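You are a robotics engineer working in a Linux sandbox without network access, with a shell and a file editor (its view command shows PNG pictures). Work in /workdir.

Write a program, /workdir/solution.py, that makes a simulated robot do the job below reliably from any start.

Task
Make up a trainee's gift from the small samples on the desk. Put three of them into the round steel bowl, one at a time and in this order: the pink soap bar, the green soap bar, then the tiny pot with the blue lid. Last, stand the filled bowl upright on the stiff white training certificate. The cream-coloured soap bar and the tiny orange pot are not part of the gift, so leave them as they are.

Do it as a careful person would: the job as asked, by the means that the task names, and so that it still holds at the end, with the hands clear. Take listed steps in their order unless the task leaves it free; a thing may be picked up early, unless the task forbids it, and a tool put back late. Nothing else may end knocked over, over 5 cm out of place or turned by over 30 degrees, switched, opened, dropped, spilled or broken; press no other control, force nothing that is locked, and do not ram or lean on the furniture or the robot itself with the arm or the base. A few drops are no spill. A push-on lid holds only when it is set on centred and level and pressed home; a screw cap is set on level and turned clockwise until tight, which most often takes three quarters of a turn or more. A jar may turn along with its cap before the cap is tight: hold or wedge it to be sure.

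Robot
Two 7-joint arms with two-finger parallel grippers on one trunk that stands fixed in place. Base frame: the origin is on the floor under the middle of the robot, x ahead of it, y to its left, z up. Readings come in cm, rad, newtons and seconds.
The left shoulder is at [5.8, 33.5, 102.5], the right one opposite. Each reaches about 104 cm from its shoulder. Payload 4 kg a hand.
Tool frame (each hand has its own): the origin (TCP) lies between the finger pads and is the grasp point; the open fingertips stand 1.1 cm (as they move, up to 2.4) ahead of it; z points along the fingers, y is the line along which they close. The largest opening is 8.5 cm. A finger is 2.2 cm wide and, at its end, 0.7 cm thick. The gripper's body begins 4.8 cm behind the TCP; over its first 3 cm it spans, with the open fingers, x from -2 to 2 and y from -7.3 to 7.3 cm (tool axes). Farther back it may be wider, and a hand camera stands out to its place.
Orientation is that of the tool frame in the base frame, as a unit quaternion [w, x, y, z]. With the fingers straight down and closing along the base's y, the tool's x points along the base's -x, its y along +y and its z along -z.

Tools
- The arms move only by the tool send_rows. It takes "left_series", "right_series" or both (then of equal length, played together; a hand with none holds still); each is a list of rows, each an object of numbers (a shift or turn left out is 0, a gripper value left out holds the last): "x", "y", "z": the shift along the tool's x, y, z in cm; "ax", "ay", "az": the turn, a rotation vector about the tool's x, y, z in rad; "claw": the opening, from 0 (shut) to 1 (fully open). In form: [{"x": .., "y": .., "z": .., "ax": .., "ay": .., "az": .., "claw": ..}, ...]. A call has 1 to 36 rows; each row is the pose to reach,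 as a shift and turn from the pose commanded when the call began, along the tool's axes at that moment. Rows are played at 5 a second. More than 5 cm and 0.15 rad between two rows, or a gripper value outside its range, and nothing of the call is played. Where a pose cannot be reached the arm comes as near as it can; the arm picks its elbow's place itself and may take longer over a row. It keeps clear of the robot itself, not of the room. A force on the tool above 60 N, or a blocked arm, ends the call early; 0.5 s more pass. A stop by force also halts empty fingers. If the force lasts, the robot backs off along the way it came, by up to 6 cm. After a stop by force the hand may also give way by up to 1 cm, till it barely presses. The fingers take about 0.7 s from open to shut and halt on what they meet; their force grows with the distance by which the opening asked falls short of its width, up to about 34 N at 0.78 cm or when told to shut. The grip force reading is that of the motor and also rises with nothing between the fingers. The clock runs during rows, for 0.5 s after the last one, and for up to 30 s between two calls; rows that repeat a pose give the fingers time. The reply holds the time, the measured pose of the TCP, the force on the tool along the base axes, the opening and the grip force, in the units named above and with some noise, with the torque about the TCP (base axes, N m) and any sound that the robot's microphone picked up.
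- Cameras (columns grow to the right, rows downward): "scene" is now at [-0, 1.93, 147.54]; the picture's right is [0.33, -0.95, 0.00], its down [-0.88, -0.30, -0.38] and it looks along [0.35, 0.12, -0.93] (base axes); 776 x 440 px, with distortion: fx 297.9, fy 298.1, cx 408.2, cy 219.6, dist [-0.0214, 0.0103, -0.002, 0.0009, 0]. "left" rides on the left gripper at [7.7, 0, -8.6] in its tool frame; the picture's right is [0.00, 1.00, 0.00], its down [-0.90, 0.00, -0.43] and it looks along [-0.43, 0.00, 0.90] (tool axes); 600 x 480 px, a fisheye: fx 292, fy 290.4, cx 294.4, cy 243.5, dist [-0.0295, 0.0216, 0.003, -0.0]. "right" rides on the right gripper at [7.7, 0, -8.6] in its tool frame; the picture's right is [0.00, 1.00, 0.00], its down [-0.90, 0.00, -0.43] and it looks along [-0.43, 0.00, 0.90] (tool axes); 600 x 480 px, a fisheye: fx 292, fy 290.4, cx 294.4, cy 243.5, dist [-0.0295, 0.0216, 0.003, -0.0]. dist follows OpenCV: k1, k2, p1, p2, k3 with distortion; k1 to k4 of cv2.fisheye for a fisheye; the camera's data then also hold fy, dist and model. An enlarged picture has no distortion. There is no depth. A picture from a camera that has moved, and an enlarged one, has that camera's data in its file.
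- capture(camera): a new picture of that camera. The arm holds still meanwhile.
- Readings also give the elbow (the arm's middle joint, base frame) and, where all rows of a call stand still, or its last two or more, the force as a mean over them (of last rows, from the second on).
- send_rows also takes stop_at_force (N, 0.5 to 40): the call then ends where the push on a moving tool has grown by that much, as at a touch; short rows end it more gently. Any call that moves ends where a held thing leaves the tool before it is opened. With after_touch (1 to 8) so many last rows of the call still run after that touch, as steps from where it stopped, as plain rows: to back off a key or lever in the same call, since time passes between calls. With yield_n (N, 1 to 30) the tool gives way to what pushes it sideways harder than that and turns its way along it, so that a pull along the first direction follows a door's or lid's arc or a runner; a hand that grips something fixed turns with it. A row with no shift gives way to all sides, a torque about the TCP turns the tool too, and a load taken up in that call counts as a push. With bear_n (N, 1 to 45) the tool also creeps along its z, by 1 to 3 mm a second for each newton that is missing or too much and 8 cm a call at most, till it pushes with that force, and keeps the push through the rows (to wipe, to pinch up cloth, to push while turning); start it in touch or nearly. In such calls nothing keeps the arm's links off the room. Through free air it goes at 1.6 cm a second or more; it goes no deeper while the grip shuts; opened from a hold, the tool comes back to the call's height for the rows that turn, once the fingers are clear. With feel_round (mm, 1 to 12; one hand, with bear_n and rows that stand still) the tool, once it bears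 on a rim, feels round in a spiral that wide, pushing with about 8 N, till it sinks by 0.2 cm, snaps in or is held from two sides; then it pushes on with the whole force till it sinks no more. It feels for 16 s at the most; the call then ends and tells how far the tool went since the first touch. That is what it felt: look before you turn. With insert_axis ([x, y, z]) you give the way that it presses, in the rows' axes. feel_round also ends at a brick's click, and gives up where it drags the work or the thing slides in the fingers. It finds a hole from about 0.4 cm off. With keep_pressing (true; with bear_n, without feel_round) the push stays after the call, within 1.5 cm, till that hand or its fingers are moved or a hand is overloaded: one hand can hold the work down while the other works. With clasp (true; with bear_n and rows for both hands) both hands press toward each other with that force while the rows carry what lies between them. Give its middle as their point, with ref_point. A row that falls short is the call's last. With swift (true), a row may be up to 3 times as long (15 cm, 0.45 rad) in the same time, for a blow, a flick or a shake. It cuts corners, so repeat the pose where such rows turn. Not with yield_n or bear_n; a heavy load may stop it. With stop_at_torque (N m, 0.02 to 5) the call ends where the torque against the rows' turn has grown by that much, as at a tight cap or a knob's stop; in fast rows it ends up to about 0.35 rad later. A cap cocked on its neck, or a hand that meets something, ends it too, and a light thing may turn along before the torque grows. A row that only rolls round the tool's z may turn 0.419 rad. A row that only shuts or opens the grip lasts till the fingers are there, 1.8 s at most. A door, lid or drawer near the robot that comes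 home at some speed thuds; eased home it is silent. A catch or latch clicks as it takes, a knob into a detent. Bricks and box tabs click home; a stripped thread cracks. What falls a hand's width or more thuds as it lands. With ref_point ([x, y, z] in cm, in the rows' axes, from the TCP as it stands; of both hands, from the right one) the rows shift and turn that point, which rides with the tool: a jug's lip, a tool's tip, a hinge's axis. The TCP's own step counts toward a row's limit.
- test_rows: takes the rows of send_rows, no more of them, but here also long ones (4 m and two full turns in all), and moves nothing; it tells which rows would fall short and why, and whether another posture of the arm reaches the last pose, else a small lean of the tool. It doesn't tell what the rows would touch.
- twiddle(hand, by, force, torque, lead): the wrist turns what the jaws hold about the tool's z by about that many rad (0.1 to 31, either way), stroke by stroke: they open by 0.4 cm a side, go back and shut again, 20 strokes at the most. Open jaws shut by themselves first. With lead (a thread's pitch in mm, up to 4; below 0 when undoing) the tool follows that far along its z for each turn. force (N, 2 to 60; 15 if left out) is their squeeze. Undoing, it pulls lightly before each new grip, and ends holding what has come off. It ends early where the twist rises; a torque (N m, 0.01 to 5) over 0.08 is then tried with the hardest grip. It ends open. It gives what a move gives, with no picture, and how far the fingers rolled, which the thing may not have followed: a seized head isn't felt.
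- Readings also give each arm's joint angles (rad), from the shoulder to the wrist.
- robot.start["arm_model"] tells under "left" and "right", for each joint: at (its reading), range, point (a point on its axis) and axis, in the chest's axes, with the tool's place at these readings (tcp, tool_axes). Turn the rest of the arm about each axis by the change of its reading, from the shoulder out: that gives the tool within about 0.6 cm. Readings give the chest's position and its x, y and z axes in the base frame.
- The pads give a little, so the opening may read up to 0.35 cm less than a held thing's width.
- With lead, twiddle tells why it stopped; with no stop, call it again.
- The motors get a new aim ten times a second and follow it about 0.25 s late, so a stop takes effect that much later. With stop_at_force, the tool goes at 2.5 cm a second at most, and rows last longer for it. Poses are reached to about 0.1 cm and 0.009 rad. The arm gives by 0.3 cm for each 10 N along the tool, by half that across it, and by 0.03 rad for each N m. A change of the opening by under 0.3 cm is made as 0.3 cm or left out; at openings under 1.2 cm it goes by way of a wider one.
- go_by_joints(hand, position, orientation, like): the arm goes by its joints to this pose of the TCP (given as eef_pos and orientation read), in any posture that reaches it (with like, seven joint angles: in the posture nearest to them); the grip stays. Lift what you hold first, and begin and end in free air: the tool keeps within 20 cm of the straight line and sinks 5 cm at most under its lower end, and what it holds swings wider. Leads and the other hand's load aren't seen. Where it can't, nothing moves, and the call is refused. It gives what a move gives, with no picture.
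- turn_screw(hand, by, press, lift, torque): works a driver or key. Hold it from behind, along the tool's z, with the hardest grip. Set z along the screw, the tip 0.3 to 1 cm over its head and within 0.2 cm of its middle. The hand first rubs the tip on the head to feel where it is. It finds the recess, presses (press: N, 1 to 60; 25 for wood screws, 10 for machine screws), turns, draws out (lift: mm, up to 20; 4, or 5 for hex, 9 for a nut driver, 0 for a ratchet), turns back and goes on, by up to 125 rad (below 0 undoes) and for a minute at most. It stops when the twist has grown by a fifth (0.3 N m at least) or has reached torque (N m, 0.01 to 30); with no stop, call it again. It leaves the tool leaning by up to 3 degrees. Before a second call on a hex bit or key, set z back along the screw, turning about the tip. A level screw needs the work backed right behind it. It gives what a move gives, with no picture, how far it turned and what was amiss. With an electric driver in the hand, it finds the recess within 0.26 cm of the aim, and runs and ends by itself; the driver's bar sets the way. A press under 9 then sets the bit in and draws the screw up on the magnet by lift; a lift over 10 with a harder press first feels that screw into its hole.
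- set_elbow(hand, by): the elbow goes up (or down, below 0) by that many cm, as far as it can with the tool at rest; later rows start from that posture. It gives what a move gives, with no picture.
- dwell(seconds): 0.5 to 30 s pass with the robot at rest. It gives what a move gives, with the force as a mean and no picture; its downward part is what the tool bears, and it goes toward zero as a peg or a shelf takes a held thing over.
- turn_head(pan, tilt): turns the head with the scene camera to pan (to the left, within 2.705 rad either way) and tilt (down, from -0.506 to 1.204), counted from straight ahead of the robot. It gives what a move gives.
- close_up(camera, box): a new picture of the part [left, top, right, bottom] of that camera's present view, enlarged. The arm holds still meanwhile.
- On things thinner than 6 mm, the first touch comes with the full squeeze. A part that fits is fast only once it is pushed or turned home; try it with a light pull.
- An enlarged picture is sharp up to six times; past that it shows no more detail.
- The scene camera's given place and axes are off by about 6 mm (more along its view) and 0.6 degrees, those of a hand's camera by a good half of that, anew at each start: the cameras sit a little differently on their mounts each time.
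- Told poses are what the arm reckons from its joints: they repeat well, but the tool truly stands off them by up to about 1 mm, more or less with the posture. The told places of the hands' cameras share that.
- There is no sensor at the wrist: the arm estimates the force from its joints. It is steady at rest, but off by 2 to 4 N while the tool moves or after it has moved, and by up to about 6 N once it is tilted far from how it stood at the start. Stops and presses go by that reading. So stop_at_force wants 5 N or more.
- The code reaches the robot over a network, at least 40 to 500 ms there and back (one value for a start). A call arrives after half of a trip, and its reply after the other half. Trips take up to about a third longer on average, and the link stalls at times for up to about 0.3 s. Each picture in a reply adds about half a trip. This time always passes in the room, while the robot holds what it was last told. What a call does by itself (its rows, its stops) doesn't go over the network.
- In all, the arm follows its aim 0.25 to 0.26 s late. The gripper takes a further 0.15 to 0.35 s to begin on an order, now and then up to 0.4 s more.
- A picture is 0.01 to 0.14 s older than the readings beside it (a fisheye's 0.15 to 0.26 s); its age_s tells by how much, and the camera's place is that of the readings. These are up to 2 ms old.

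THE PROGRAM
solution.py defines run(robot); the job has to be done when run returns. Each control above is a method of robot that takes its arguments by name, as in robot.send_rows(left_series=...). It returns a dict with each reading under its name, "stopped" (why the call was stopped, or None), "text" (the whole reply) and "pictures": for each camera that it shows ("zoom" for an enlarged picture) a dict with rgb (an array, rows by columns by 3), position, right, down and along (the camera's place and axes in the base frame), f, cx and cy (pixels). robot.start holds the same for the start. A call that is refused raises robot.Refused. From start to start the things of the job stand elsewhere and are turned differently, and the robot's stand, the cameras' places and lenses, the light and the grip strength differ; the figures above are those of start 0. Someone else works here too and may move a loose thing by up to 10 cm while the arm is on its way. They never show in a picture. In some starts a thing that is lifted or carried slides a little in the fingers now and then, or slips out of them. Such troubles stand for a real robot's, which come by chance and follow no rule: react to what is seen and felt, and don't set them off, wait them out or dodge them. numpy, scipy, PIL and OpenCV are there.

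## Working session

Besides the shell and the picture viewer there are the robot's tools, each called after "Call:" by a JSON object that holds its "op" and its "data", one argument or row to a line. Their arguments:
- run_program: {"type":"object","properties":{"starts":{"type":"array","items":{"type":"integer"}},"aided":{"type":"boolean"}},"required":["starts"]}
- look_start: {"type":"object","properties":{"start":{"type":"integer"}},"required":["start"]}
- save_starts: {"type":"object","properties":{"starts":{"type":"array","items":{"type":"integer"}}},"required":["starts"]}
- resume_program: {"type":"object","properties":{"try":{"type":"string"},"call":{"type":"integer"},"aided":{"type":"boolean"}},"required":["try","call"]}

Start 0 reads:
time: 0.0
left_eef_pos: [46.72, 27.71, 109.39]
left_orientation: [0.0, -0.002, 1.0, 0.001]
left_contact_force: [0.0, 0.0, 0.0]
left_ft_torque: [0.0, 0.0, 0.0]
left_grip_width: 8.52
left_gripper_force: 0.1
left_joint angles: [-0.386, 0.309, -0.719, 1.415, 0.204, 1.492, 2.813]
left_elbow: [17.2, 38.29, 142.71]
right_eef_pos: [46.33, -58.23, 103.86]
right_orientation: [0.0, -0.002, 1.0, 0.0]
right_contact_force: [0.0, 0.0, 0.0]
right_ft_torque: [0.0, 0.0, 0.0]
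right_grip_width: 8.52
right_gripper_force: 0.0
right_joint angles: [-0.211, 0.435, 0.552, 1.377, -0.227, 1.393, -2.377]
right_elbow: [23.51, -37.4, 140.5]
chest position: [0.01, 0.0, 102.46]
chest axes: [[1.0, 0.0004, 0.0], [-0.0004, 1.0, 0.0], [0.0, 0.0, 1.0]]
head pan, tilt: [0.332, 1.185]
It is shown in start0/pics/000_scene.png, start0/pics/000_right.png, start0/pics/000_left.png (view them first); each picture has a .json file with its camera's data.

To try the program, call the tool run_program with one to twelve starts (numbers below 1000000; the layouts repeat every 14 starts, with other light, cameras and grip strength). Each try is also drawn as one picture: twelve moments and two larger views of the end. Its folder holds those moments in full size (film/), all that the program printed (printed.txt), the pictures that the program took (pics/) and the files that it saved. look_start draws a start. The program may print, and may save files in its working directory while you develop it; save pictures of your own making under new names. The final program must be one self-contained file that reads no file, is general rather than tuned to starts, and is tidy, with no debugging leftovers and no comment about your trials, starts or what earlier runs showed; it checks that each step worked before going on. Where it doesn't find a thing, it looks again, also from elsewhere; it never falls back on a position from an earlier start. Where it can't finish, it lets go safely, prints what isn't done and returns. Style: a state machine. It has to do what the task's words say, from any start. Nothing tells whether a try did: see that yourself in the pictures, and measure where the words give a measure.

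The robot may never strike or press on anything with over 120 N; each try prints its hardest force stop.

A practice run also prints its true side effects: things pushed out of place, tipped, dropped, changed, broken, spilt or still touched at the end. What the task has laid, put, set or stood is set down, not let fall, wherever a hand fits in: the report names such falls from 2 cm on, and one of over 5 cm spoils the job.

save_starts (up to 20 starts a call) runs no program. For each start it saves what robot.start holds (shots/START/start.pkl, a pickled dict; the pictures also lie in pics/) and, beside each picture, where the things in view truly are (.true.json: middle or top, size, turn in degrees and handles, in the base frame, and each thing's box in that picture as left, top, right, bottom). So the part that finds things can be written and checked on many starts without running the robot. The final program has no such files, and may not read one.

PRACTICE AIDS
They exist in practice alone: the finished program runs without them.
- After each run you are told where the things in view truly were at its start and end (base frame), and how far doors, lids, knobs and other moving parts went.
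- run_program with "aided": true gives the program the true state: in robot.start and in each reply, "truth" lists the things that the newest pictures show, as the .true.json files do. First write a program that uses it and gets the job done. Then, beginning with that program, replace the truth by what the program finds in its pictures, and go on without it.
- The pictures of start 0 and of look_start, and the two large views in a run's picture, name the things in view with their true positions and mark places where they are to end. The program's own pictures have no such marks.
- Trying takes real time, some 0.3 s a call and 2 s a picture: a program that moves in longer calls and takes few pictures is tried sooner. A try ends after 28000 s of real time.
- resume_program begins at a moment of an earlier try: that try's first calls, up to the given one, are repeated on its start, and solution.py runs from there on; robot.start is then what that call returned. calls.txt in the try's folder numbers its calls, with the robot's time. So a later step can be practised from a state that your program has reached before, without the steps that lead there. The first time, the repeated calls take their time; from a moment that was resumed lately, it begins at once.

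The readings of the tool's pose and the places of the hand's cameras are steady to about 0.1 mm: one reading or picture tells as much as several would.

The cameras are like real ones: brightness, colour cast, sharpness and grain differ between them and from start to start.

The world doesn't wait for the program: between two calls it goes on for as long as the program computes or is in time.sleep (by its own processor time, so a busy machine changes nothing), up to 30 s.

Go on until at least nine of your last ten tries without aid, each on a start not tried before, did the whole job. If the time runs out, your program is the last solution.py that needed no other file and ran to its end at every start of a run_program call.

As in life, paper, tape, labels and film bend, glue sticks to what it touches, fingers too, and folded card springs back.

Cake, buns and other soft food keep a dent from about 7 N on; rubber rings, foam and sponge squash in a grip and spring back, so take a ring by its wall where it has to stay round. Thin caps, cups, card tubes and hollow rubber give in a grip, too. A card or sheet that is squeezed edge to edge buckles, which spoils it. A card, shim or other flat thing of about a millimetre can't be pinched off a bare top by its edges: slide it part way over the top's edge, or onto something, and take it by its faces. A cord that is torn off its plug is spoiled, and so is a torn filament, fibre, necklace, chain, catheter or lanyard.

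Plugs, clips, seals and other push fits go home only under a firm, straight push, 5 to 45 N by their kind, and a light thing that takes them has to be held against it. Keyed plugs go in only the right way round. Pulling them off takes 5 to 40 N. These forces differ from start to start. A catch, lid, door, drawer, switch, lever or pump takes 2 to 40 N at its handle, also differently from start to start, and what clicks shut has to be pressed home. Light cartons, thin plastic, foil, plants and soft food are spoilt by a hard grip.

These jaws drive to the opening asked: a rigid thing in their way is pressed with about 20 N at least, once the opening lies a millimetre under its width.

```bash
cd /workdir; ls -laR . | head -50; cat start0/pics/*.json; nproc; free -g; python3 -c "import cv2,numpy,scipy,sys;print(cv2.__version__,numpy.__version__,scipy.__version__,sys.version)"
```

```text
.:
total 16
drwxr-xr-x  4 agent agent 4096 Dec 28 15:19 .
drwxr-xr-x 22 root  root  4096 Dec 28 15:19 ..
drwxr-xr-x  2 agent agent 4096 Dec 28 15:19 pics
drwxr-xr-x  3 agent agent 4096 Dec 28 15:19 start0

./pics:
total 8
drwxr-xr-x 2 agent agent 4096 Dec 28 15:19 .
drwxr-xr-x 4 agent agent 4096 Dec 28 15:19 ..

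./start0:
total 12
drwxr-xr-x 3 agent agent 4096 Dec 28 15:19 .
drwxr-xr-x 4 agent agent 4096 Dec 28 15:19 ..
drwxr-xr-x 2 agent agent 4096 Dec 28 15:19 pics

./start0/pics:
total 1208
drwxr-xr-x 2 agent agent   4096 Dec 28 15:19 .
drwxr-xr-x 3 agent agent   4096 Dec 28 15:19 ..
-rw-r--r-- 1 agent agent    263 Jan  1  1970 000_left.json
-rw-r--r-- 1 agent agent 372076 Jan  1  1970 000_left.png
-rw-r--r-- 1 agent agent    267 Jan  1  1970 000_right.json
-rw-r--r-- 1 agent agent 357783 Jan  1  1970 000_right.png
-rw-r--r-- 1 agent agent    271 Jan  1  1970 000_scene.json
-rw-r--r-- 1 agent agent 479639 Jan  1  1970 000_scene.png
{"position": [39.13, 27.6, 117.95], "right": [-0.004, 1.0, 0.0011], "down": [0.9029, 0.0032, 0.4299], "along": [0.4299, 0.0027, -0.9029], "f": 292.0, "cx": 294.4, "cy": 243.5, "fy": 290.4, "dist": [-0.0295, 0.0216, 0.003, -0.0], "model": "fisheye", "age_s": 0.21}{"position": [38.64, -58.21, 112.51], "right": [-0.0043, 1.0, 0.0005], "down": [0.9024, 0.0036, 0.4308], "along": [0.4308, 0.0022, -0.9024], "f": 292.0, "cx": 294.4, "cy": 243.5, "fy": 290.4, "dist": [-0.0295, 0.0216, 0.003, -0.0], "model": "fisheye", "age_s": 0.249}{"position": [-0.0, 1.93, 147.54], "right": [0.3266, -0.9452, 0.0], "down": [-0.8759, -0.3027, -0.3756], "along": [0.355, 0.1227, -0.9268], "f": 297.9, "cx": 408.2, "cy": 219.6, "fy": 298.1, "dist": [-0.0214, 0.0103, -0.002, 0.0009, 0], "model": "radial", "age_s": 0.028}2
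               total        used        free      shared  buff/cache   available
Mem:               3           0           3           0           0           3
Swap:              0           0           0
4.12.0 2.3.5 1.16.1 3.13.15 (main, Aug  5 2026, 12:25:43) [GCC 15.3.0]
```

View /workdir/start0/pics/000_scene.png

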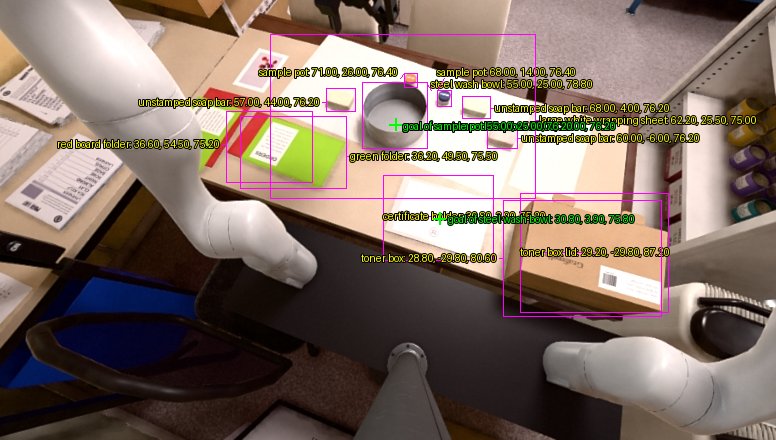

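View /workdir/start0/pics/000_right.png

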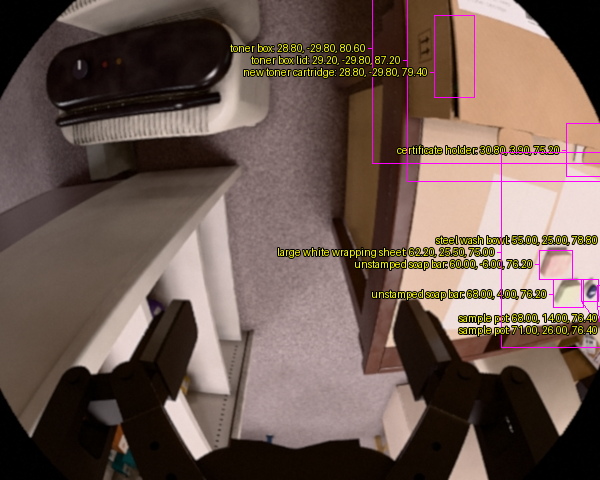

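View /workdir/start0/pics/000_left.png

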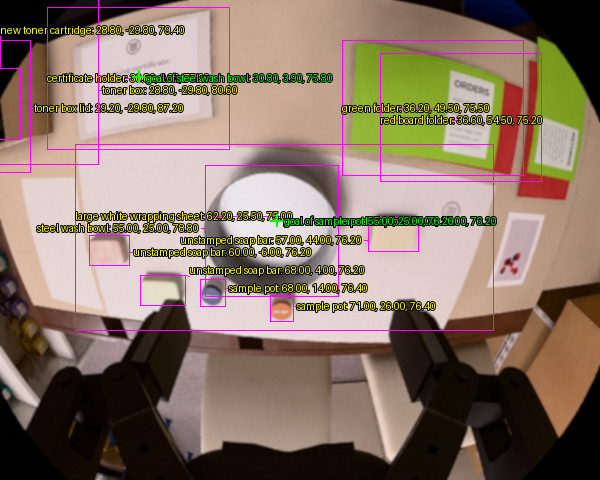

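Call:
{"op": "save_starts", "data": {
  "starts": [0,1,2,3,4,5,6,7,8,9,10,11,12,13,14,15,16,17,18,19]
}}

```text
shots/0: start.pkl, pics/000_scene.true.json, pics/000_right.true.json, pics/000_left.true.json
shots/1: start.pkl, pics/000_scene.true.json, pics/000_right.true.json, pics/000_left.true.json
shots/2: start.pkl, pics/000_scene.true.json, pics/000_right.true.json, pics/000_left.true.json
shots/3: start.pkl, pics/000_scene.true.json, pics/000_right.true.json, pics/000_left.true.json
shots/4: start.pkl, pics/000_scene.true.json, pics/000_right.true.json, pics/000_left.true.json
shots/5: start.pkl, pics/000_scene.true.json, pics/000_right.true.json, pics/000_left.true.json
shots/6: start.pkl, pics/000_scene.true.json, pics/000_right.true.json, pics/000_left.true.json
shots/7: start.pkl, pics/000_scene.true.json, pics/000_right.true.json, pics/000_left.true.json
shots/8: start.pkl, pics/000_scene.true.json, pics/000_right.true.json, pics/000_left.true.json
shots/9: start.pkl, pics/000_scene.true.json, pics/000_right.true.json, pics/000_left.true.json
shots/10: start.pkl, pics/000_scene.true.json, pics/000_right.true.json, pics/000_left.true.json
shots/11: start.pkl, pics/000_scene.true.json, pics/000_right.true.json, pics/000_left.true.json
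shots/12: start.pkl, pics/000_scene.true.json, pics/000_right.true.json, pics/000_left.true.json
shots/13: start.pkl, pics/000_scene.true.json, pics/000_right.true.json, pics/000_left.true.json
shots/14: start.pkl, pics/000_scene.true.json, pics/000_right.true.json, pics/000_left.true.json
shots/15: start.pkl, pics/000_scene.true.json, pics/000_right.true.json, pics/000_left.true.json
shots/16: start.pkl, pics/000_scene.true.json, pics/000_right.true.json, pics/000_left.true.json
shots/17: start.pkl, pics/000_scene.true.json, pics/000_right.true.json, pics/000_left.true.json
shots/18: start.pkl, pics/000_scene.true.json, pics/000_right.true.json, pics/000_left.true.json
shots/19: start.pkl, pics/000_scene.true.json, pics/000_right.true.json, pics/000_left.true.json
```

```bash
cd /workdir; ls shots/0 shots/0/pics; cat shots/0/pics/000_scene.true.json; echo; python3 -c "
import pickle
s=pickle.load(open('shots/0/start.pkl','rb'))
for k,v in s.items():
    if k=='pictures':
        for c,p in v.items(): print(c,{a:(b if a!='rgb' else b.shape) for a,b in p.items()})
    else: print(k,repr(v))
"
```

```text
shots/0:
pics
start.pkl

shots/0/pics:
000_left.json
000_left.png
000_left.true.json
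000_right.json
000_right.png
000_right.true.json
000_scene.json
000_scene.png
000_scene.true.json
{"time_s": 0.0, "things": [{"name": "unstamped soap bar", "centre": [60.0, -6.0, 76.2], "size": [7.6, 5.2, 2.4], "yaw": 90.0, "tilt": 0, "foot_top_z": [75.0, 77.4], "box": [487, 125, 517, 148]}, {"name": "steel wash bowl", "centre": [55.0, 25.0, 78.8], "size": [18.0, 17.6, 7.5], "yaw": 90.0, "tilt": 0, "foot_top_z": [75.0, 82.5], "box": [362, 82, 427, 148]}, {"name": "unstamped soap bar", "centre": [68.0, 4.0, 76.2], "size": [7.6, 5.2, 2.4], "yaw": 90.0, "tilt": 0, "foot_top_z": [75.0, 77.4], "box": [462, 96, 490, 118]}, {"name": "sample pot", "centre": [68.0, 14.0, 76.4], "size": [3.9, 3.9, 2.8], "yaw": 90.0, "tilt": 0, "foot_top_z": [75.0, 77.8], "box": [437, 90, 451, 106]}, {"name": "certificate holder", "centre": [30.8, 3.9, 75.2], "size": [25.0, 17.0, 0.5], "yaw": 91.0, "tilt": 0, "foot_top_z": [75.0, 75.5], "box": [383, 175, 493, 260]}, {"name": "toner box lid", "centre": [29.2, -29.8, 87.2], "handles": [[38.5, -21.4, 88.0]], "moves": "turns", "axis": [0.04, -1.0, 0.0], "pivot": [20.3, -30.1, 86.3], "now": 4.6, "shut_open": [0.0, 130.0], "box": [520, 193, 668, 312]}, {"name": "large white wrapping sheet", "centre": [62.2, 25.5, 75.0], "corners": [[40.7, -9.6, 75.0], [76.6, -13.0, 75.0], [83.6, 60.6, 75.0], [47.8, 64.1, 75.1]], "top_z": 75.2, "own_corners": [[76.6, -13.0, 75.0], [83.6, 60.6, 75.0], [47.8, 64.1, 75.1], [40.7, -9.6, 75.0]], "lies_open": 1.0, "box": [270, 34, 535, 198]}, {"name": "unstamped soap bar", "centre": [57.0, 44.0, 76.2], "size": [7.6, 5.2, 2.4], "yaw": 90.0, "tilt": 0, "foot_top_z": [75.0, 77.4], "box": [326, 88, 355, 111]}, {"name": "sample pot", "centre": [71.0, 26.0, 76.4], "size": [3.9, 3.9, 2.8], "yaw": 90.0, "tilt": 0, "foot_top_z": [75.0,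 77.8], "box": [404, 73, 417, 87]}, {"name": "green folder", "centre": [36.2, 49.5, 75.5], "corners": [[27.5, 36.8, 75.4], [43.9, 36.2, 75.3], [44.8, 62.2, 75.5], [28.4, 62.8, 75.5]], "top_z": 75.6, "own_corners": [[43.9, 36.2, 75.3], [44.8, 62.2, 75.5], [28.4, 62.8, 75.5], [27.5, 36.8, 75.4]], "lies_open": 1.0, "box": [240, 116, 346, 188]}, {"name": "toner box", "centre": [28.8, -29.8, 80.6], "size": [28.4, 17.0, 11.3], "yaw": 92.0, "tilt": 0, "foot_top_z": [75.0, 86.3], "box": [503, 200, 661, 316]}, {"name": "new toner cartridge", "centre": [28.8, -29.8, 79.4], "size": [24.0, 9.0, 8.0], "yaw": 92.0, "tilt": 0, "foot_top_z": [75.4, 83.4]}, {"name": "red board folder", "centre": [36.6, 54.5, 75.2], "size": [26.0, 16.4, 0.4], "yaw": 87.0, "tilt": 0, "foot_top_z": [75.0, 75.4], "box": [226, 111, 312, 182]}]}
stopped None
text 'time: 0.0\nleft_eef_pos: [46.72, 27.71, 109.39]\nleft_orientation: [0.0, -0.002, 1.0, 0.001]\nleft_contact_force: [0.0, 0.0, 0.0]\nleft_ft_torque: [0.0, 0.0, 0.0]\nleft_grip_width: 8.52\nleft_gripper_force: 0.1\nleft_joint angles: [-0.386, 0.309, -0.719, 1.415, 0.204, 1.492, 2.813]\nleft_elbow: [17.2, 38.29, 142.71]\nright_eef_pos: [46.33, -58.23, 103.86]\nright_orientation: [0.0, -0.002, 1.0, 0.0]\nright_contact_force: [0.0, 0.0, 0.0]\nright_ft_torque: [0.0, 0.0, 0.0]\nright_grip_width: 8.52\nright_gripper_force: 0.0\nright_joint angles: [-0.211, 0.435, 0.552, 1.377, -0.227, 1.393, -2.377]\nright_elbow: [23.51, -37.4, 140.5]\nchest position: [0.01, 0.0, 102.46]\nchest axes: [[1.0, 0.0004, 0.0], [-0.0004, 1.0, 0.0], [0.0, 0.0, 1.0]]\nhead pan, tilt: [0.332, 1.185]'
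time 0.0
left_eef_pos [46.72, 27.71, 109.39]
left_orientation [0.0, -0.002, 1.0, 0.001]
left_contact_force [0.0, 0.0, 0.0]
left_ft_torque [0.0, 0.0, 0.0]
left_grip_width 8.52
left_gripper_force 0.1
left_joint angles [-0.386, 0.309, -0.719, 1.415, 0.204, 1.492, 2.813]
left_elbow [17.2, 38.29, 142.71]
right_eef_pos [46.33, -58.23, 103.86]
right_orientation [0.0, -0.002, 1.0, 0.0]
right_contact_force [0.0, 0.0, 0.0]
right_ft_torque [0.0, 0.0, 0.0]
right_grip_width 8.52
right_gripper_force 0.0
right_joint angles [-0.211, 0.435, 0.552, 1.377, -0.227, 1.393, -2.377]
right_elbow [23.51, -37.4, 140.5]
chest position [0.01, 0.0, 102.46]
chest axes [[1.0, 0.0004, 0.0], [-0.0004, 1.0, 0.0], [0.0, 0.0, 1.0]]
head pan, tilt [0.332, 1.185]
scene {'position': array([ -0.  ,   1.93, 147.54]), 'right': array([ 0.3266, -0.9452,  0.    ]), 'down': array([-0.8759, -0.3027, -0.3756]), 'along': array([ 0.355 ,  0.1227, -0.9268]), 'f': 297.9, 'cx': 408.2, 'cy': 219.6, 'fy': 298.1, 'dist': array([-0.0214,  0.0103, -0.002 ,  0.0009,  0.    ]), 'model': 'radial', 'age_s': 0.028, 'rgb': (440, 776, 3)}
right {'position': array([ 38.64, -58.21, 112.51]), 'right': array([-4.3e-03,  1.0e+00,  5.0e-04]), 'down': array([0.9024, 0.0036, 0.4308]), 'along': array([ 0.4308,  0.0022, -0.9024]), 'f': 292.0, 'cx': 294.4, 'cy': 243.5, 'fy': 290.4, 'dist': array([-0.0295,  0.0216,  0.003 , -0.    ]), 'model': 'fisheye', 'age_s': 0.249, 'rgb': (480, 600, 3)}
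left {'position': array([ 39.13,  27.6 , 117.95]), 'right': array([-0.004 ,  1.    ,  0.0011]), 'down': array([0.9029, 0.0032, 0.4299]), 'along': array([ 0.4299,  0.0027, -0.9029]), 'f': 292.0, 'cx': 294.4, 'cy': 243.5, 'fy': 290.4, 'dist': array([-0.0295,  0.0216,  0.003 , -0.    ]), 'model': 'fisheye', 'age_s': 0.21, 'rgb': (480, 600, 3)}
arm_model {'left': {'at': [-0.38624, 0.30962, -0.71995, 1.41616, 0.20403, 1.49191, 2.81347], 'range': [[-3.05433, 3.05433], [-2.19911, 2.19911], [-3.05433, 3.05433], [0.03491, 2.53073], [-3.05433, 3.05433], [-2.04204, 2.04204], [-3.05433, 3.05433]], 'point': [[6.0, 33.0, -12.84], [5.8, 33.5, 0.0], [11.5, 36.5, 20.04], [17.24, 38.32, 40.2], [36.74, 31.08, 38.67], [46.73, 27.68, 37.83], [46.72, 27.68, 21.08]], 'axis': [[0.0, 0.0, -1.0], [-0.3768, 0.9263, 0.0], [0.2823, 0.1148, 0.9524], [0.2984, 0.9331, -0.2009], [0.9444, -0.3191, -0.0796], [0.3202, 0.9473, 0.001], [-0.0004, 0.0012, -1.0]], 'slides': [False, False, False, False, False, False, False], 'tcp': [46.72, 27.7, 6.88], 'tool_axes': [[-1.0, -0.0022, 0.0004], [-0.0022, 1.0, 0.0012], [-0.0004, 0.0012, -1.0]]}, 'right': {'at': [-0.21136, 0.43371, 0.55205, 1.37741, -0.22637, 1.39295, -2.37731], 'range': [[-3.05433, 3.05433], [-2.19911, 2.19911], [-3.05433, 3.05433], [0.03491, 2.53073], [-3.05433, 3.05433], [-2.04204, 2.04204], [-3.05433, 3.05433]], 'point': [[6.0, -33.0, -12.84], [5.89, -33.53, 0.0], [14.4, -36.0, 19.09], [23.46, -37.39, 38.04], [38.71, -51.08, 34.21], [46.27, -58.26, 32.34], [46.29, -58.24, 15.59]], 'axis': [[0.0, 0.0, 1.0], [0.2097, 0.9778, 0.0], [-0.4109, 0.0882, -0.9074], [0.6438, 0.7327, -0.2204], [-0.7124, 0.6791, 0.1769], [0.6901, 0.7237, 0.0006], [-0.0004, -0.0004, 1.0]], 'slides': [False, False, False, False, False, False, False], 'tcp': [46.3, -58.24, 1.39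], 'tool_axes': [[-1.0, -0.0026, -0.0004], [-0.0026, 1.0, 0.0004], [0.0004, 0.0004, -1.0]]}}
```

```bash
cd /workdir; python3 -c "
import pickle,json
for i in range(20):
    s=pickle.load(open(f'shots/{i}/start.pkl','rb'))
    print('---',i,s['left_eef_pos'],s['right_eef_pos'],s['head pan, tilt'],s['chest position'],s['pictures']['scene']['position'],s['pictures']['scene']['f'],s['pictures']['left']['f'])
    seen={}
    for c in ('scene','left','right'):
        for t in json.load(open(f'shots/{i}/pics/000_{c}.true.json'))['things']:
            seen[(t['name'],tuple(t['centre']))]=t
    for k,t in sorted(seen.items()):
        print('   ',t['name'],t['centre'],t.get('size'),t.get('yaw'),t.get('foot_top_z'))
"
python3 -c "
from PIL import Image
for nm,c in (('scene','scene'),('left','left')):
  for part in range(2):
    ims=[Image.open(f'/workdir/shots/{i}/pics/000_{c}.png') for i in range(part*8,part*8+8)]
    w,h=ims[0].size
    nc=2 if c=='scene' else 3
    M=Image.new('RGB',(w*nc,h*((8+nc-1)//nc)))
    for i,im in enumerate(ims): M.paste(im,((i%nc)*w,(i//nc)*h))
    M.save(f'/workdir/m_{nm}{part}.png')
"
```

```text
--- 0 [46.72, 27.71, 109.39] [46.33, -58.23, 103.86] [0.332, 1.185] [0.01, 0.0, 102.46] [ -0.     1.93 147.54] 297.9 292.0
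    certificate holder [30.8, 3.9, 75.2] [25.0, 17.0, 0.5] 91.0 [75.0, 75.5]
    green folder [36.2, 49.5, 75.5] None None None
    large white wrapping sheet [62.2, 25.5, 75.0] None None None
    new toner cartridge [28.8, -29.8, 79.4] [24.0, 9.0, 8.0] 92.0 [75.4, 83.4]
    red board folder [36.6, 54.5, 75.2] [26.0, 16.4, 0.4] 87.0 [75.0, 75.4]
    sample pot [68.0, 14.0, 76.4] [3.9, 3.9, 2.8] 90.0 [75.0, 77.8]
    sample pot [71.0, 26.0, 76.4] [3.9, 3.9, 2.8] 90.0 [75.0, 77.8]
    steel wash bowl [55.0, 25.0, 78.8] [18.0, 17.6, 7.5] 90.0 [75.0, 82.5]
    toner box [28.8, -29.8, 80.6] [28.4, 17.0, 11.3] 92.0 [75.0, 86.3]
    toner box lid [29.2, -29.8, 87.2] None None None
    unstamped soap bar [57.0, 44.0, 76.2] [7.6, 5.2, 2.4] 90.0 [75.0, 77.4]
    unstamped soap bar [60.0, -6.0, 76.2] [7.6, 5.2, 2.4] 90.0 [75.0, 77.4]
    unstamped soap bar [68.0, 4.0, 76.2] [7.6, 5.2, 2.4] 90.0 [75.0, 77.4]
--- 1 [45.12, 30.39, 104.93] [45.11, -8.84, 104.6] [0.665, 1.117] [0.01, 0.0, 102.46] [ -0.53   3.98 147.96] 294.1 292.0
    certificate holder [35.7, 16.2, 75.3] [25.0, 17.0, 0.5] 166.0 [75.0, 75.5]
    green folder [41.2, 49.5, 75.5] None None None
    large white wrapping sheet [67.2, 25.5, 75.0] None None None
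    new toner cartridge [33.8, -29.8, 79.4] [24.0, 9.0, 8.0] 92.0 [75.4, 83.4]
    red board folder [41.6, 54.5, 75.2] [26.0, 16.4, 0.4] 87.0 [75.0, 75.4]
    sample pot [73.0, 14.0, 76.4] [3.9, 3.9, 2.8] 90.0 [75.0, 77.8]
    sample pot [76.0, 26.0, 76.4] [3.9, 3.9, 2.8] 90.0 [75.0, 77.8]
    steel wash bowl [60.0, 25.0, 78.8] [18.0, 17.6, 7.5] 90.0 [75.0, 82.5]
    toner box [33.8, -29.8, 80.6] [28.4, 17.0, 11.3] 92.0 [75.0, 86.3]
    toner box lid [34.2, -29.8, 87.2] None None None
    unstamped soap bar [61.7, 1.9, 76.2] [7.6, 5.2, 2.4] 19.0 [75.0, 77.4]
    unstamped soap bar [62.0, 44.0, 76.2] [7.6, 5.2, 2.4] 90.0 [75.0, 77.4]
    unstamped soap bar [73.0, 4.0, 76.2] [7.6, 5.2, 2.4] 90.0 [75.0, 77.4]
    wrapping paper offcut [65.0, -21.2, 75.0] None None None
--- 2 [45.4, 37.8, 108.82] [45.36, -7.63, 108.06] [0.185, 0.995] [-0.0, -0.01, 102.47] [  1.59   1.35 148.8 ] 367.6 292.0
    certificate holder [32.8, 22.5, 75.2] [25.0, 17.0, 0.5] -94.0 [75.0, 75.5]
    green folder [36.2, 54.5, 75.5] None None None
    large white wrapping sheet [62.2, 30.5, 75.0] None None None
    new toner cartridge [28.8, -24.8, 79.4] [24.0, 9.0, 8.0] 92.0 [75.4, 83.4]
    red board folder [36.6, 59.5, 75.2] [26.0, 16.4, 0.4] 87.0 [75.0, 75.4]
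    sample pot [68.0, 19.0, 76.4] [3.9, 3.9, 2.8] 90.0 [75.0, 77.8]
    sample pot [71.0, 31.0, 76.4] [3.9, 3.9, 2.8] 90.0 [75.0, 77.8]
    steel wash bowl [52.4, 28.1, 78.8] [18.0, 17.6, 7.5] 86.0 [75.0, 82.5]
    toner box [28.8, -24.8, 80.6] [28.4, 17.0, 11.3] 92.0 [75.0, 86.3]
    toner box lid [29.2, -24.8, 87.2] None None None
    unstamped soap bar [56.6, 6.3, 76.2] [7.6, 5.2, 2.4] 129.0 [75.0, 77.4]
    unstamped soap bar [57.0, 49.0, 76.2] [7.6, 5.2, 2.4] 90.0 [75.0, 77.4]
    unstamped soap bar [68.0, 9.0, 76.2] [7.6, 5.2, 2.4] 90.0 [75.0, 77.4]
    wrapping paper offcut [60.0, -16.2, 75.0] None None None
--- 3 [41.14, 35.53, 113.36] [45.42, -7.65, 109.19] [0.368, 1.011] [-0.01, 0.01, 102.49] [  1.12   2.59 148.68] 288.8 292.0
    certificate holder [37.3, 16.4, 75.3] [25.0, 17.0, 0.5] -81.0 [75.0, 75.5]
    green folder [41.2, 54.5, 75.5] None None None
    new toner cartridge [33.8, -24.8, 79.4] [24.0, 9.0, 8.0] 92.0 [75.4, 83.4]
    sample pot [73.0, 19.0, 76.4] [3.9, 3.9, 2.8] 90.0 [75.0, 77.8]
    steel wash bowl [60.0, 30.0, 78.8] [18.0, 17.6, 7.5] 90.0 [75.0, 82.5]
    toner box [33.8, -24.8, 80.6] [28.4, 17.0, 11.3] 92.0 [75.0, 86.3]
    toner box lid [34.2, -24.8, 87.2] None None None
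    unstamped soap bar [61.9, -1.7, 76.2] [7.6, 5.2, 2.4] 177.0 [75.0, 77.4]
    unstamped soap bar [62.0, 49.0, 76.2] [7.6, 5.2, 2.4] 90.0 [75.0, 77.4]
    unstamped soap bar [73.0, 9.0, 76.2] [7.6, 5.2, 2.4] 90.0 [75.0, 77.4]
    wrapping paper offcut [65.0, -16.2, 75.0] None None None
--- 4 [40.26, 22.26, 111.57] [45.24, -7.96, 105.5] [0.295, 0.946] [0.01, 0.01, 102.48] [  1.7    2.21 149.17] 373.4 292.0
    certificate holder [38.0, 0.8, 75.2] [25.0, 17.0, 0.5] -95.0 [75.0, 75.5]
    new toner cartridge [33.8, -29.8, 79.4] [24.0, 9.0, 8.0] 92.0 [75.4, 83.4]
    sample pot [73.0, 14.0, 76.4] [3.9, 3.9, 2.8] 90.0 [75.0, 77.8]
    steel wash bowl [50.8, 25.0, 78.8] [18.0, 17.6, 7.5] -98.0 [75.0, 82.5]
    toner box [33.8, -29.8, 80.6] [28.4, 17.0, 11.3] 92.0 [75.0, 86.3]
    toner box lid [34.2, -29.7, 87.2] None None None
    unstamped soap bar [52.9, -7.4, 76.2] [7.6, 5.2, 2.4] -179.0 [75.0, 77.4]
    unstamped soap bar [73.0, 4.0, 76.2] [7.6, 5.2, 2.4] 90.0 [75.0, 77.4]
    wrapping paper offcut [65.0, -21.2, 75.0] None None None
--- 5 [49.91, 42.78, 107.82] [37.58, -2.7, 114.02] [0.45, 0.958] [0.01, 0.01, 102.49] [  1.2    3.29 149.07] 301.6 292.0
    certificate holder [33.9, 10.8, 75.2] [25.0, 17.0, 0.5] -105.0 [75.0, 75.5]
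    green folder [41.2, 54.5, 75.5] None None None
    large white wrapping sheet [67.2, 30.5, 75.0] None None None
    new toner cartridge [33.8, -24.8, 79.4] [24.0, 9.0, 8.0] 92.0 [75.4, 83.4]
    red board folder [41.6, 59.5, 75.2] [26.0, 16.4, 0.4] 87.0 [75.0, 75.4]
    sample pot [73.0, 19.0, 76.4] [3.9, 3.9, 2.8] 90.0 [75.0, 77.8]
    sample pot [76.0, 31.0, 76.4] [3.9, 3.9, 2.8] 90.0 [75.0, 77.8]
    steel wash bowl [60.0, 30.0, 78.8] [18.0, 17.6, 7.5] 90.0 [75.0, 82.5]
    toner box [33.8, -24.8, 80.6] [28.4, 17.0, 11.3] 92.0 [75.0, 86.3]
    toner box lid [34.2, -24.8, 87.2] None None None
    unstamped soap bar [62.0, 49.0, 76.2] [7.6, 5.2, 2.4] 90.0 [75.0, 77.4]
    unstamped soap bar [69.2, -1.8, 76.2] [7.6, 5.2, 2.4] 145.0 [75.0, 77.4]
    unstamped soap bar [73.0, 9.0, 76.2] [7.6, 5.2, 2.4] 90.0 [75.0, 77.4]
--- 6 [44.2, 31.65, 111.69] [37.37, -4.49, 109.89] [0.262, 0.981] [0.0, -0.01, 102.48] [  1.55   1.92 148.9 ] 301.4 292.0
    certificate holder [29.9, 10.3, 75.3] [25.0, 17.0, 0.5] -69.0 [75.0, 75.5]
    green folder [36.2, 49.5, 75.5] None None None
    large white wrapping sheet [62.2, 25.5, 75.0] None None None
    new toner cartridge [28.8, -29.8, 79.4] [24.0, 9.0, 8.0] 92.0 [75.4, 83.4]
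    red board folder [36.6, 54.5, 75.2] [26.0, 16.4, 0.4] 87.0 [75.0, 75.4]
    sample pot [68.0, 14.0, 76.4] [3.9, 3.9, 2.8] 90.0 [75.0, 77.8]
    sample pot [71.0, 26.0, 76.4] [3.9, 3.9, 2.8] 90.0 [75.0, 77.8]
    steel wash bowl [55.0, 25.0, 78.8] [18.0, 17.6, 7.5] 90.0 [75.0, 82.5]
    toner box [28.8, -29.8, 80.6] [28.4, 17.0, 11.3] 92.0 [75.0, 86.3]
    toner box lid [29.2, -29.8, 87.2] None None None
    unstamped soap bar [57.0, 44.0, 76.2] [7.6, 5.2, 2.4] 90.0 [75.0, 77.4]
    unstamped soap bar [63.0, -5.8, 76.2] [7.6, 5.2, 2.4] -150.0 [75.0, 77.4]
    unstamped soap bar [68.0, 4.0, 76.2] [7.6, 5.2, 2.4] 90.0 [75.0, 77.4]
    wrapping paper offcut [60.0, -21.2, 75.0] None None None
--- 7 [45.92, 29.06, 108.42] [45.14, -8.67, 110.65] [-0.047, 1.093] [0.0, -0.01, 102.48] [  1.02  -0.31 148.11] 315.3 292.0
    certificate holder [30.7, 1.1, 75.3] [25.0, 17.0, 0.5] 98.0 [75.0, 75.5]
    green folder [36.2, 49.5, 75.5] None None None
    large white wrapping sheet [62.2, 25.5, 75.0] None None None
    new toner cartridge [28.8, -29.8, 79.4] [24.0, 9.0, 8.0] 92.0 [75.4, 83.4]
    red board folder [36.6, 54.5, 75.2] [26.0, 16.4, 0.4] 87.0 [75.0, 75.4]
    sample pot [68.0, 14.0, 76.4] [3.9, 3.9, 2.8] 90.0 [75.0, 77.8]
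    sample pot [71.0, 26.0, 76.4] [3.9, 3.9, 2.8] 90.0 [75.0, 77.8]
    steel wash bowl [55.0, 25.0, 78.8] [18.0, 17.6, 7.5] 90.0 [75.0, 82.5]
    toner box [28.8, -29.8, 80.6] [28.4, 17.0, 11.3] 92.0 [75.0, 86.3]
    toner box lid [29.2, -29.8, 87.2] None None None
    unstamped soap bar [57.0, 44.0, 76.2] [7.6, 5.2, 2.4] 90.0 [75.0, 77.4]
    unstamped soap bar [64.8, -6.7, 76.2] [7.6, 5.2, 2.4] 83.0 [75.0, 77.4]
    unstamped soap bar [68.0, 4.0, 76.2] [7.6, 5.2, 2.4] 90.0 [75.0, 77.4]
    wrapping paper offcut [60.0, -21.2, 75.0] None None None
--- 8 [43.23, 32.91, 112.26] [48.2, -54.9, 109.04] [0.674, 1.126] [0.01, 0.02, 102.49] [ -0.61   3.98 147.9 ] 328.2 292.0
    certificate holder [35.2, 13.8, 75.3] [25.0, 17.0, 0.5] -172.0 [75.0, 75.5]
    green folder [41.2, 54.5, 75.5] None None None
    large white wrapping sheet [67.2, 30.5, 75.0] None None None
    sample pot [73.0, 19.0, 76.4] [3.9, 3.9, 2.8] 90.0 [75.0, 77.8]
    steel wash bowl [60.0, 30.0, 78.8] [18.0, 17.6, 7.5] 90.0 [75.0, 82.5]
    toner box [33.8, -24.8, 80.6] [28.4, 17.0, 11.3] 92.0 [75.0, 86.3]
    toner box lid [34.2, -24.8, 87.2] None None None
    unstamped soap bar [62.0, 1.5, 76.2] [7.6, 5.2, 2.4] -20.0 [75.0, 77.4]
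    unstamped soap bar [62.0, 49.0, 76.2] [7.6, 5.2, 2.4] 90.0 [75.0, 77.4]
    unstamped soap bar [73.0, 9.0, 76.2] [7.6, 5.2, 2.4] 90.0 [75.0, 77.4]
--- 9 [45.25, 30.17, 109.07] [45.4, -7.67, 108.49] [0.382, 0.958] [0.02, -0.01, 102.48] [  1.41   2.83 149.08] 319.0 292.0
    certificate holder [34.3, 17.0, 75.2] [25.0, 17.0, 0.5] -77.0 [75.0, 75.5]
    green folder [41.2, 49.5, 75.5] None None None
    large white wrapping sheet [67.2, 25.5, 75.0] None None None
    new toner cartridge [33.8, -29.8, 79.4] [24.0, 9.0, 8.0] 92.0 [75.4, 83.4]
    red board folder [41.6, 54.5, 75.2] [26.0, 16.4, 0.4] 87.0 [75.0, 75.4]
    sample pot [73.0, 14.0, 76.4] [3.9, 3.9, 2.8] 90.0 [75.0, 77.8]
    steel wash bowl [60.0, 25.0, 78.8] [18.0, 17.6, 7.5] 90.0 [75.0, 82.5]
    toner box [33.8, -29.8, 80.6] [28.4, 17.0, 11.3] 92.0 [75.0, 86.3]
    toner box lid [34.2, -29.8, 87.2] None None None
    unstamped soap bar [62.0, 44.0, 76.2] [7.6, 5.2, 2.4] 90.0 [75.0, 77.4]
    unstamped soap bar [62.2, -0.7, 76.2] [7.6, 5.2, 2.4] -149.0 [75.0, 77.4]
    unstamped soap bar [73.0, 4.0, 76.2] [7.6, 5.2, 2.4] 90.0 [75.0, 77.4]
    wrapping paper offcut [65.0, -21.2, 75.0] None None None
--- 10 [44.37, 31.43, 108.76] [45.05, -9.1, 108.57] [-0.052, 1.019] [0.01, 0.0, 102.49] [  1.53  -0.38 148.62] 356.9 292.0
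    certificate holder [30.3, 17.2, 75.2] [25.0, 17.0, 0.5] 77.0 [75.0, 75.5]
    green folder [36.2, 49.5, 75.5] None None None
    large white wrapping sheet [62.2, 25.5, 75.0] None None None
    new toner cartridge [28.8, -29.8, 79.4] [24.0, 9.0, 8.0] 92.0 [75.4, 83.4]
    red board folder [36.6, 54.5, 75.2] [26.0, 16.4, 0.4] 87.0 [75.0, 75.4]
    sample pot [68.0, 14.0, 76.4] [3.9, 3.9, 2.8] 90.0 [75.0, 77.8]
    sample pot [71.0, 26.0, 76.4] [3.9, 3.9, 2.8] 90.0 [75.0, 77.8]
    steel wash bowl [55.0, 25.0, 78.8] [18.0, 17.6, 7.5] 90.0 [75.0, 82.5]
    toner box [28.8, -29.8, 80.6] [28.4, 17.0, 11.3] 92.0 [75.0, 86.3]
    toner box lid [29.2, -29.8, 87.2] None None None
    unstamped soap bar [57.0, 44.0, 76.2] [7.6, 5.2, 2.4] 90.0 [75.0, 77.4]
    unstamped soap bar [61.6, -5.6, 76.2] [7.6, 5.2, 2.4] 19.0 [75.0, 77.4]
    unstamped soap bar [68.0, 4.0, 76.2] [7.6, 5.2, 2.4] 90.0 [75.0, 77.4]
    wrapping paper offcut [60.0, -21.2, 75.0] None None None
--- 11 [36.41, 28.11, 114.1] [37.44, -3.88, 114.22] [0.56, 0.974] [0.0, 0.0, 102.47] [  0.71   3.96 148.96] 371.6 292.0
    certificate holder [34.7, 11.9, 75.3] [25.0, 17.0, 0.5] -129.0 [75.0, 75.5]
    new toner cartridge [33.8, -24.8, 79.4] [24.0, 9.0, 8.0] 92.0 [75.4, 83.4]
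    sample pot [73.0, 19.0, 76.4] [3.9, 3.9, 2.8] 90.0 [75.0, 77.8]
    steel wash bowl [60.0, 30.0, 78.8] [18.0, 17.6, 7.5] 90.0 [75.0, 82.5]
    toner box [33.8, -24.8, 80.6] [28.4, 17.0, 11.3] 92.0 [75.0, 86.3]
    toner box lid [34.2, -24.7, 87.2] None None None
    unstamped soap bar [63.1, 7.1, 76.2] [7.6, 5.2, 2.4] -81.0 [75.0, 77.4]
    unstamped soap bar [73.0, 9.0, 76.2] [7.6, 5.2, 2.4] 90.0 [75.0, 77.4]
--- 12 [47.43, 26.59, 103.83] [44.75, -10.6, 105.75] [0.026, 1.079] [0.01, -0.0, 102.49] [  1.13   0.19 148.22] 303.8 292.0
    certificate holder [30.2, 0.4, 75.2] [25.0, 17.0, 0.5] 88.0 [75.0, 75.5]
    green folder [36.2, 49.5, 75.5] None None None
    large white wrapping sheet [62.2, 25.5, 75.0] None None None
    new toner cartridge [28.8, -29.8, 79.4] [24.0, 9.0, 8.0] 92.0 [75.4, 83.4]
    red board folder [36.6, 54.5, 75.2] [26.0, 16.4, 0.4] 87.0 [75.0, 75.4]
    sample pot [68.0, 14.0, 76.4] [3.9, 3.9, 2.8] 90.0 [75.0, 77.8]
    sample pot [71.0, 26.0, 76.4] [3.9, 3.9, 2.8] 90.0 [75.0, 77.8]
    steel wash bowl [51.3, 16.0, 78.8] [18.0, 17.6, 7.5] 92.0 [75.0, 82.5]
    toner box [28.8, -29.8, 80.6] [28.4, 17.0, 11.3] 92.0 [75.0, 86.3]
    toner box lid [29.2, -29.8, 87.2] None None None
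    unstamped soap bar [54.6, -6.2, 76.2] [7.6, 5.2, 2.4] -91.0 [75.0, 77.4]
    unstamped soap bar [57.0, 44.0, 76.2] [7.6, 5.2, 2.4] 90.0 [75.0, 77.4]
    unstamped soap bar [68.0, 4.0, 76.2] [7.6, 5.2, 2.4] 90.0 [75.0, 77.4]
    wrapping paper offcut [60.0, -21.2, 75.0] None None None
--- 13 [46.97, 27.28, 105.23] [46.33, -58.08, 108.4] [0.058, 1.077] [-0.01, 0.0, 102.49] [  1.14   0.39 148.22] 369.1 292.0
    certificate holder [31.4, 6.8, 75.2] [25.0, 17.0, 0.5] -94.0 [75.0, 75.5]
    green folder [41.2, 49.5, 75.5] None None None
    large white wrapping sheet [67.2, 25.5, 75.0] None None None
    new toner cartridge [33.8, -29.8, 79.4] [24.0, 9.0, 8.0] 92.0 [75.4, 83.4]
    red board folder [41.6, 54.5, 75.2] [26.0, 16.4, 0.4] 87.0 [75.0, 75.4]
    sample pot [73.0, 14.0, 76.4] [3.9, 3.9, 2.8] 90.0 [75.0, 77.8]
    sample pot [76.0, 26.0, 76.4] [3.9, 3.9, 2.8] 90.0 [75.0, 77.8]
    steel wash bowl [56.3, 23.4, 78.8] [18.0, 17.6, 7.5] -173.0 [75.0, 82.5]
    toner box [33.8, -29.8, 80.6] [28.4, 17.0, 11.3] 92.0 [75.0, 86.3]
    toner box lid [34.2, -29.8, 87.2] None None None
    unstamped soap bar [62.0, -0.9, 76.2] [7.6, 5.2, 2.4] 9.0 [75.0, 77.4]
    unstamped soap bar [62.0, 44.0, 76.2] [7.6, 5.2, 2.4] 90.0 [75.0, 77.4]
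    unstamped soap bar [73.0, 4.0, 76.2] [7.6, 5.2, 2.4] 90.0 [75.0, 77.4]
--- 14 [50.06, 37.74, 109.22] [37.21, -5.48, 113.95] [0.515, 1.005] [-0.01, 0.02, 102.48] [  0.7    3.57 148.72] 291.6 292.0
    certificate holder [30.8, 3.9, 75.2] [25.0, 17.0, 0.5] 91.0 [75.0, 75.5]
    green folder [36.2, 49.5, 75.5] None None None
    large white wrapping sheet [62.2, 25.5, 75.0] None None None
    new toner cartridge [28.8, -29.8, 79.4] [24.0, 9.0, 8.0] 92.0 [75.4, 83.4]
    red board folder [36.6, 54.5, 75.2] [26.0, 16.4, 0.4] 87.0 [75.0, 75.4]
    sample pot [68.0, 14.0, 76.4] [3.9, 3.9, 2.8] 90.0 [75.0, 77.8]
    sample pot [71.0, 26.0, 76.4] [3.9, 3.9, 2.8] 90.0 [75.0, 77.8]
    steel wash bowl [55.0, 25.0, 78.8] [18.0, 17.6, 7.5] 90.0 [75.0, 82.5]
    toner box [28.8, -29.8, 80.6] [28.4, 17.0, 11.3] 92.0 [75.0, 86.3]
    toner box lid [29.2, -29.8, 87.2] None None None
    unstamped soap bar [57.0, 44.0, 76.2] [7.6, 5.2, 2.4] 90.0 [75.0, 77.4]
    unstamped soap bar [60.0, -6.0, 76.2] [7.6, 5.2, 2.4] 90.0 [75.0, 77.4]
    unstamped soap bar [68.0, 4.0, 76.2] [7.6, 5.2, 2.4] 90.0 [75.0, 77.4]
--- 15 [39.03, 24.33, 113.52] [44.5, -11.5, 112.59] [0.546, 1.045] [0.0, 0.0, 102.47] [  0.36   3.63 148.44] 337.8 292.0
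    certificate holder [35.7, 16.2, 75.3] [25.0, 17.0, 0.5] 166.0 [75.0, 75.5]
    new toner cartridge [33.8, -29.8, 79.4] [24.0, 9.0, 8.0] 92.0 [75.4, 83.4]
    sample pot [73.0, 14.0, 76.4] [3.9, 3.9, 2.8] 90.0 [75.0, 77.8]
    steel wash bowl [60.0, 25.0, 78.8] [18.0, 17.6, 7.5] 90.0 [75.0, 82.5]
    toner box [33.8, -29.8, 80.6] [28.4, 17.0, 11.3] 92.0 [75.0, 86.3]
    toner box lid [34.2, -29.8, 87.2] None None None
    unstamped soap bar [61.7, 1.9, 76.2] [7.6, 5.2, 2.4] 19.0 [75.0, 77.4]
    unstamped soap bar [73.0, 4.0, 76.2] [7.6, 5.2, 2.4] 90.0 [75.0, 77.4]
    wrapping paper offcut [65.0, -21.2, 75.0] None None None
--- 16 [46.3, 42.27, 107.97] [37.51, -3.09, 110.88] [0.152, 0.958] [-0.01, -0.02, 102.48] [  1.86   1.14 149.07] 384.3 292.0
    certificate holder [32.8, 22.5, 75.2] [25.0, 17.0, 0.5] -94.0 [75.0, 75.5]
    green folder [36.2, 54.5, 75.5] None None None
    large white wrapping sheet [62.2, 30.5, 75.0] None None None
    new toner cartridge [28.8, -24.8, 79.4] [24.0, 9.0, 8.0] 92.0 [75.4, 83.4]
    red board folder [36.6, 59.5, 75.2] [26.0, 16.4, 0.4] 87.0 [75.0, 75.4]
    sample pot [68.0, 19.0, 76.4] [3.9, 3.9, 2.8] 90.0 [75.0, 77.8]
    sample pot [71.0, 31.0, 76.4] [3.9, 3.9, 2.8] 90.0 [75.0, 77.8]
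    steel wash bowl [52.4, 28.1, 78.8] [18.0, 17.6, 7.5] 86.0 [75.0, 82.5]
    toner box [28.8, -24.8, 80.6] [28.4, 17.0, 11.3] 92.0 [75.0, 86.3]
    toner box lid [29.2, -24.8, 87.2] None None None
    unstamped soap bar [56.6, 6.3, 76.2] [7.6, 5.2, 2.4] 129.0 [75.0, 77.4]
    unstamped soap bar [57.0, 49.0, 76.2] [7.6, 5.2, 2.4] 90.0 [75.0, 77.4]
    unstamped soap bar [68.0, 9.0, 76.2] [7.6, 5.2, 2.4] 90.0 [75.0, 77.4]
    wrapping paper offcut [60.0, -16.2, 75.0] None None None
--- 17 [44.18, 31.7, 107.17] [45.16, -8.8, 112.31] [0.162, 0.965] [-0.02, -0.0, 102.5] [  1.82   1.21 149.02] 349.1 292.0
    certificate holder [37.3, 16.4, 75.3] [25.0, 17.0, 0.5] -81.0 [75.0, 75.5]
    green folder [41.2, 54.5, 75.5] None None None
    large white wrapping sheet [67.2, 30.5, 75.0] None None None
    new toner cartridge [33.8, -24.8, 79.4] [24.0, 9.0, 8.0] 92.0 [75.4, 83.4]
    red board folder [41.6, 59.5, 75.2] [26.0, 16.4, 0.4] 87.0 [75.0, 75.4]
    sample pot [73.0, 19.0, 76.4] [3.9, 3.9, 2.8] 90.0 [75.0, 77.8]
    sample pot [76.0, 31.0, 76.4] [3.9, 3.9, 2.8] 90.0 [75.0, 77.8]
    steel wash bowl [60.0, 30.0, 78.8] [18.0, 17.6, 7.5] 90.0 [75.0, 82.5]
    toner box [33.8, -24.8, 80.6] [28.4, 17.0, 11.3] 92.0 [75.0, 86.3]
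    toner box lid [34.2, -24.7, 87.2] None None None
    unstamped soap bar [61.9, -1.7, 76.2] [7.6, 5.2, 2.4] 178.0 [75.0, 77.4]
    unstamped soap bar [62.0, 49.0, 76.2] [7.6, 5.2, 2.4] 90.0 [75.0, 77.4]
    unstamped soap bar [73.0, 9.0, 76.2] [7.6, 5.2, 2.4] 90.0 [75.0, 77.4]
    wrapping paper offcut [65.0, -16.2, 75.0] None None None
--- 18 [39.06, 24.33, 114.58] [45.37, -7.16, 110.79] [0.211, 0.911] [0.01, -0.01, 102.48] [  2.08   1.65 149.45] 374.4 292.0
    certificate holder [38.0, 0.8, 75.2] [25.0, 17.0, 0.5] -95.0 [75.0, 75.5]
    new toner cartridge [33.8, -29.8, 79.4] [24.0, 9.0, 8.0] 92.0 [75.4, 83.4]
    sample pot [73.0, 14.0, 76.4] [3.9, 3.9, 2.8] 90.0 [75.0, 77.8]
    steel wash bowl [50.8, 25.0, 78.8] [18.0, 17.6, 7.5] -98.0 [75.0, 82.5]
    toner box [33.8, -29.8, 80.6] [28.4, 17.0, 11.3] 92.0 [75.0, 86.3]
    toner box lid [34.2, -29.7, 87.2] None None None
    unstamped soap bar [52.9, -7.4, 76.2] [7.6, 5.2, 2.4] -179.0 [75.0, 77.4]
    unstamped soap bar [73.0, 4.0, 76.2] [7.6, 5.2, 2.4] 90.0 [75.0, 77.4]
    wrapping paper offcut [65.0, -21.2, 75.0] None None None
--- 19 [38.8, 24.58, 112.03] [37.45, -3.96, 113.23] [0.019, 1.117] [0.0, 0.0, 102.48] [8.5000e-01 1.2000e-01 1.4796e+02] 361.4 292.0
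    certificate holder [33.9, 10.8, 75.2] [25.0, 17.0, 0.5] -105.0 [75.0, 75.5]
    new toner cartridge [33.8, -24.8, 79.4] [24.0, 9.0, 8.0] 92.0 [75.4, 83.4]
    sample pot [73.0, 19.0, 76.4] [3.9, 3.9, 2.8] 90.0 [75.0, 77.8]
    steel wash bowl [60.0, 30.0, 78.8] [18.0, 17.6, 7.5] 90.0 [75.0, 82.5]
    toner box [33.8, -24.8, 80.6] [28.4, 17.0, 11.3] 92.0 [75.0, 86.3]
    toner box lid [34.2, -24.8, 87.2] None None None
    unstamped soap bar [69.2, -1.8, 76.2] [7.6, 5.2, 2.4] 145.0 [75.0, 77.4]
    unstamped soap bar [73.0, 9.0, 76.2] [7.6, 5.2, 2.4] 90.0 [75.0, 77.4]
```

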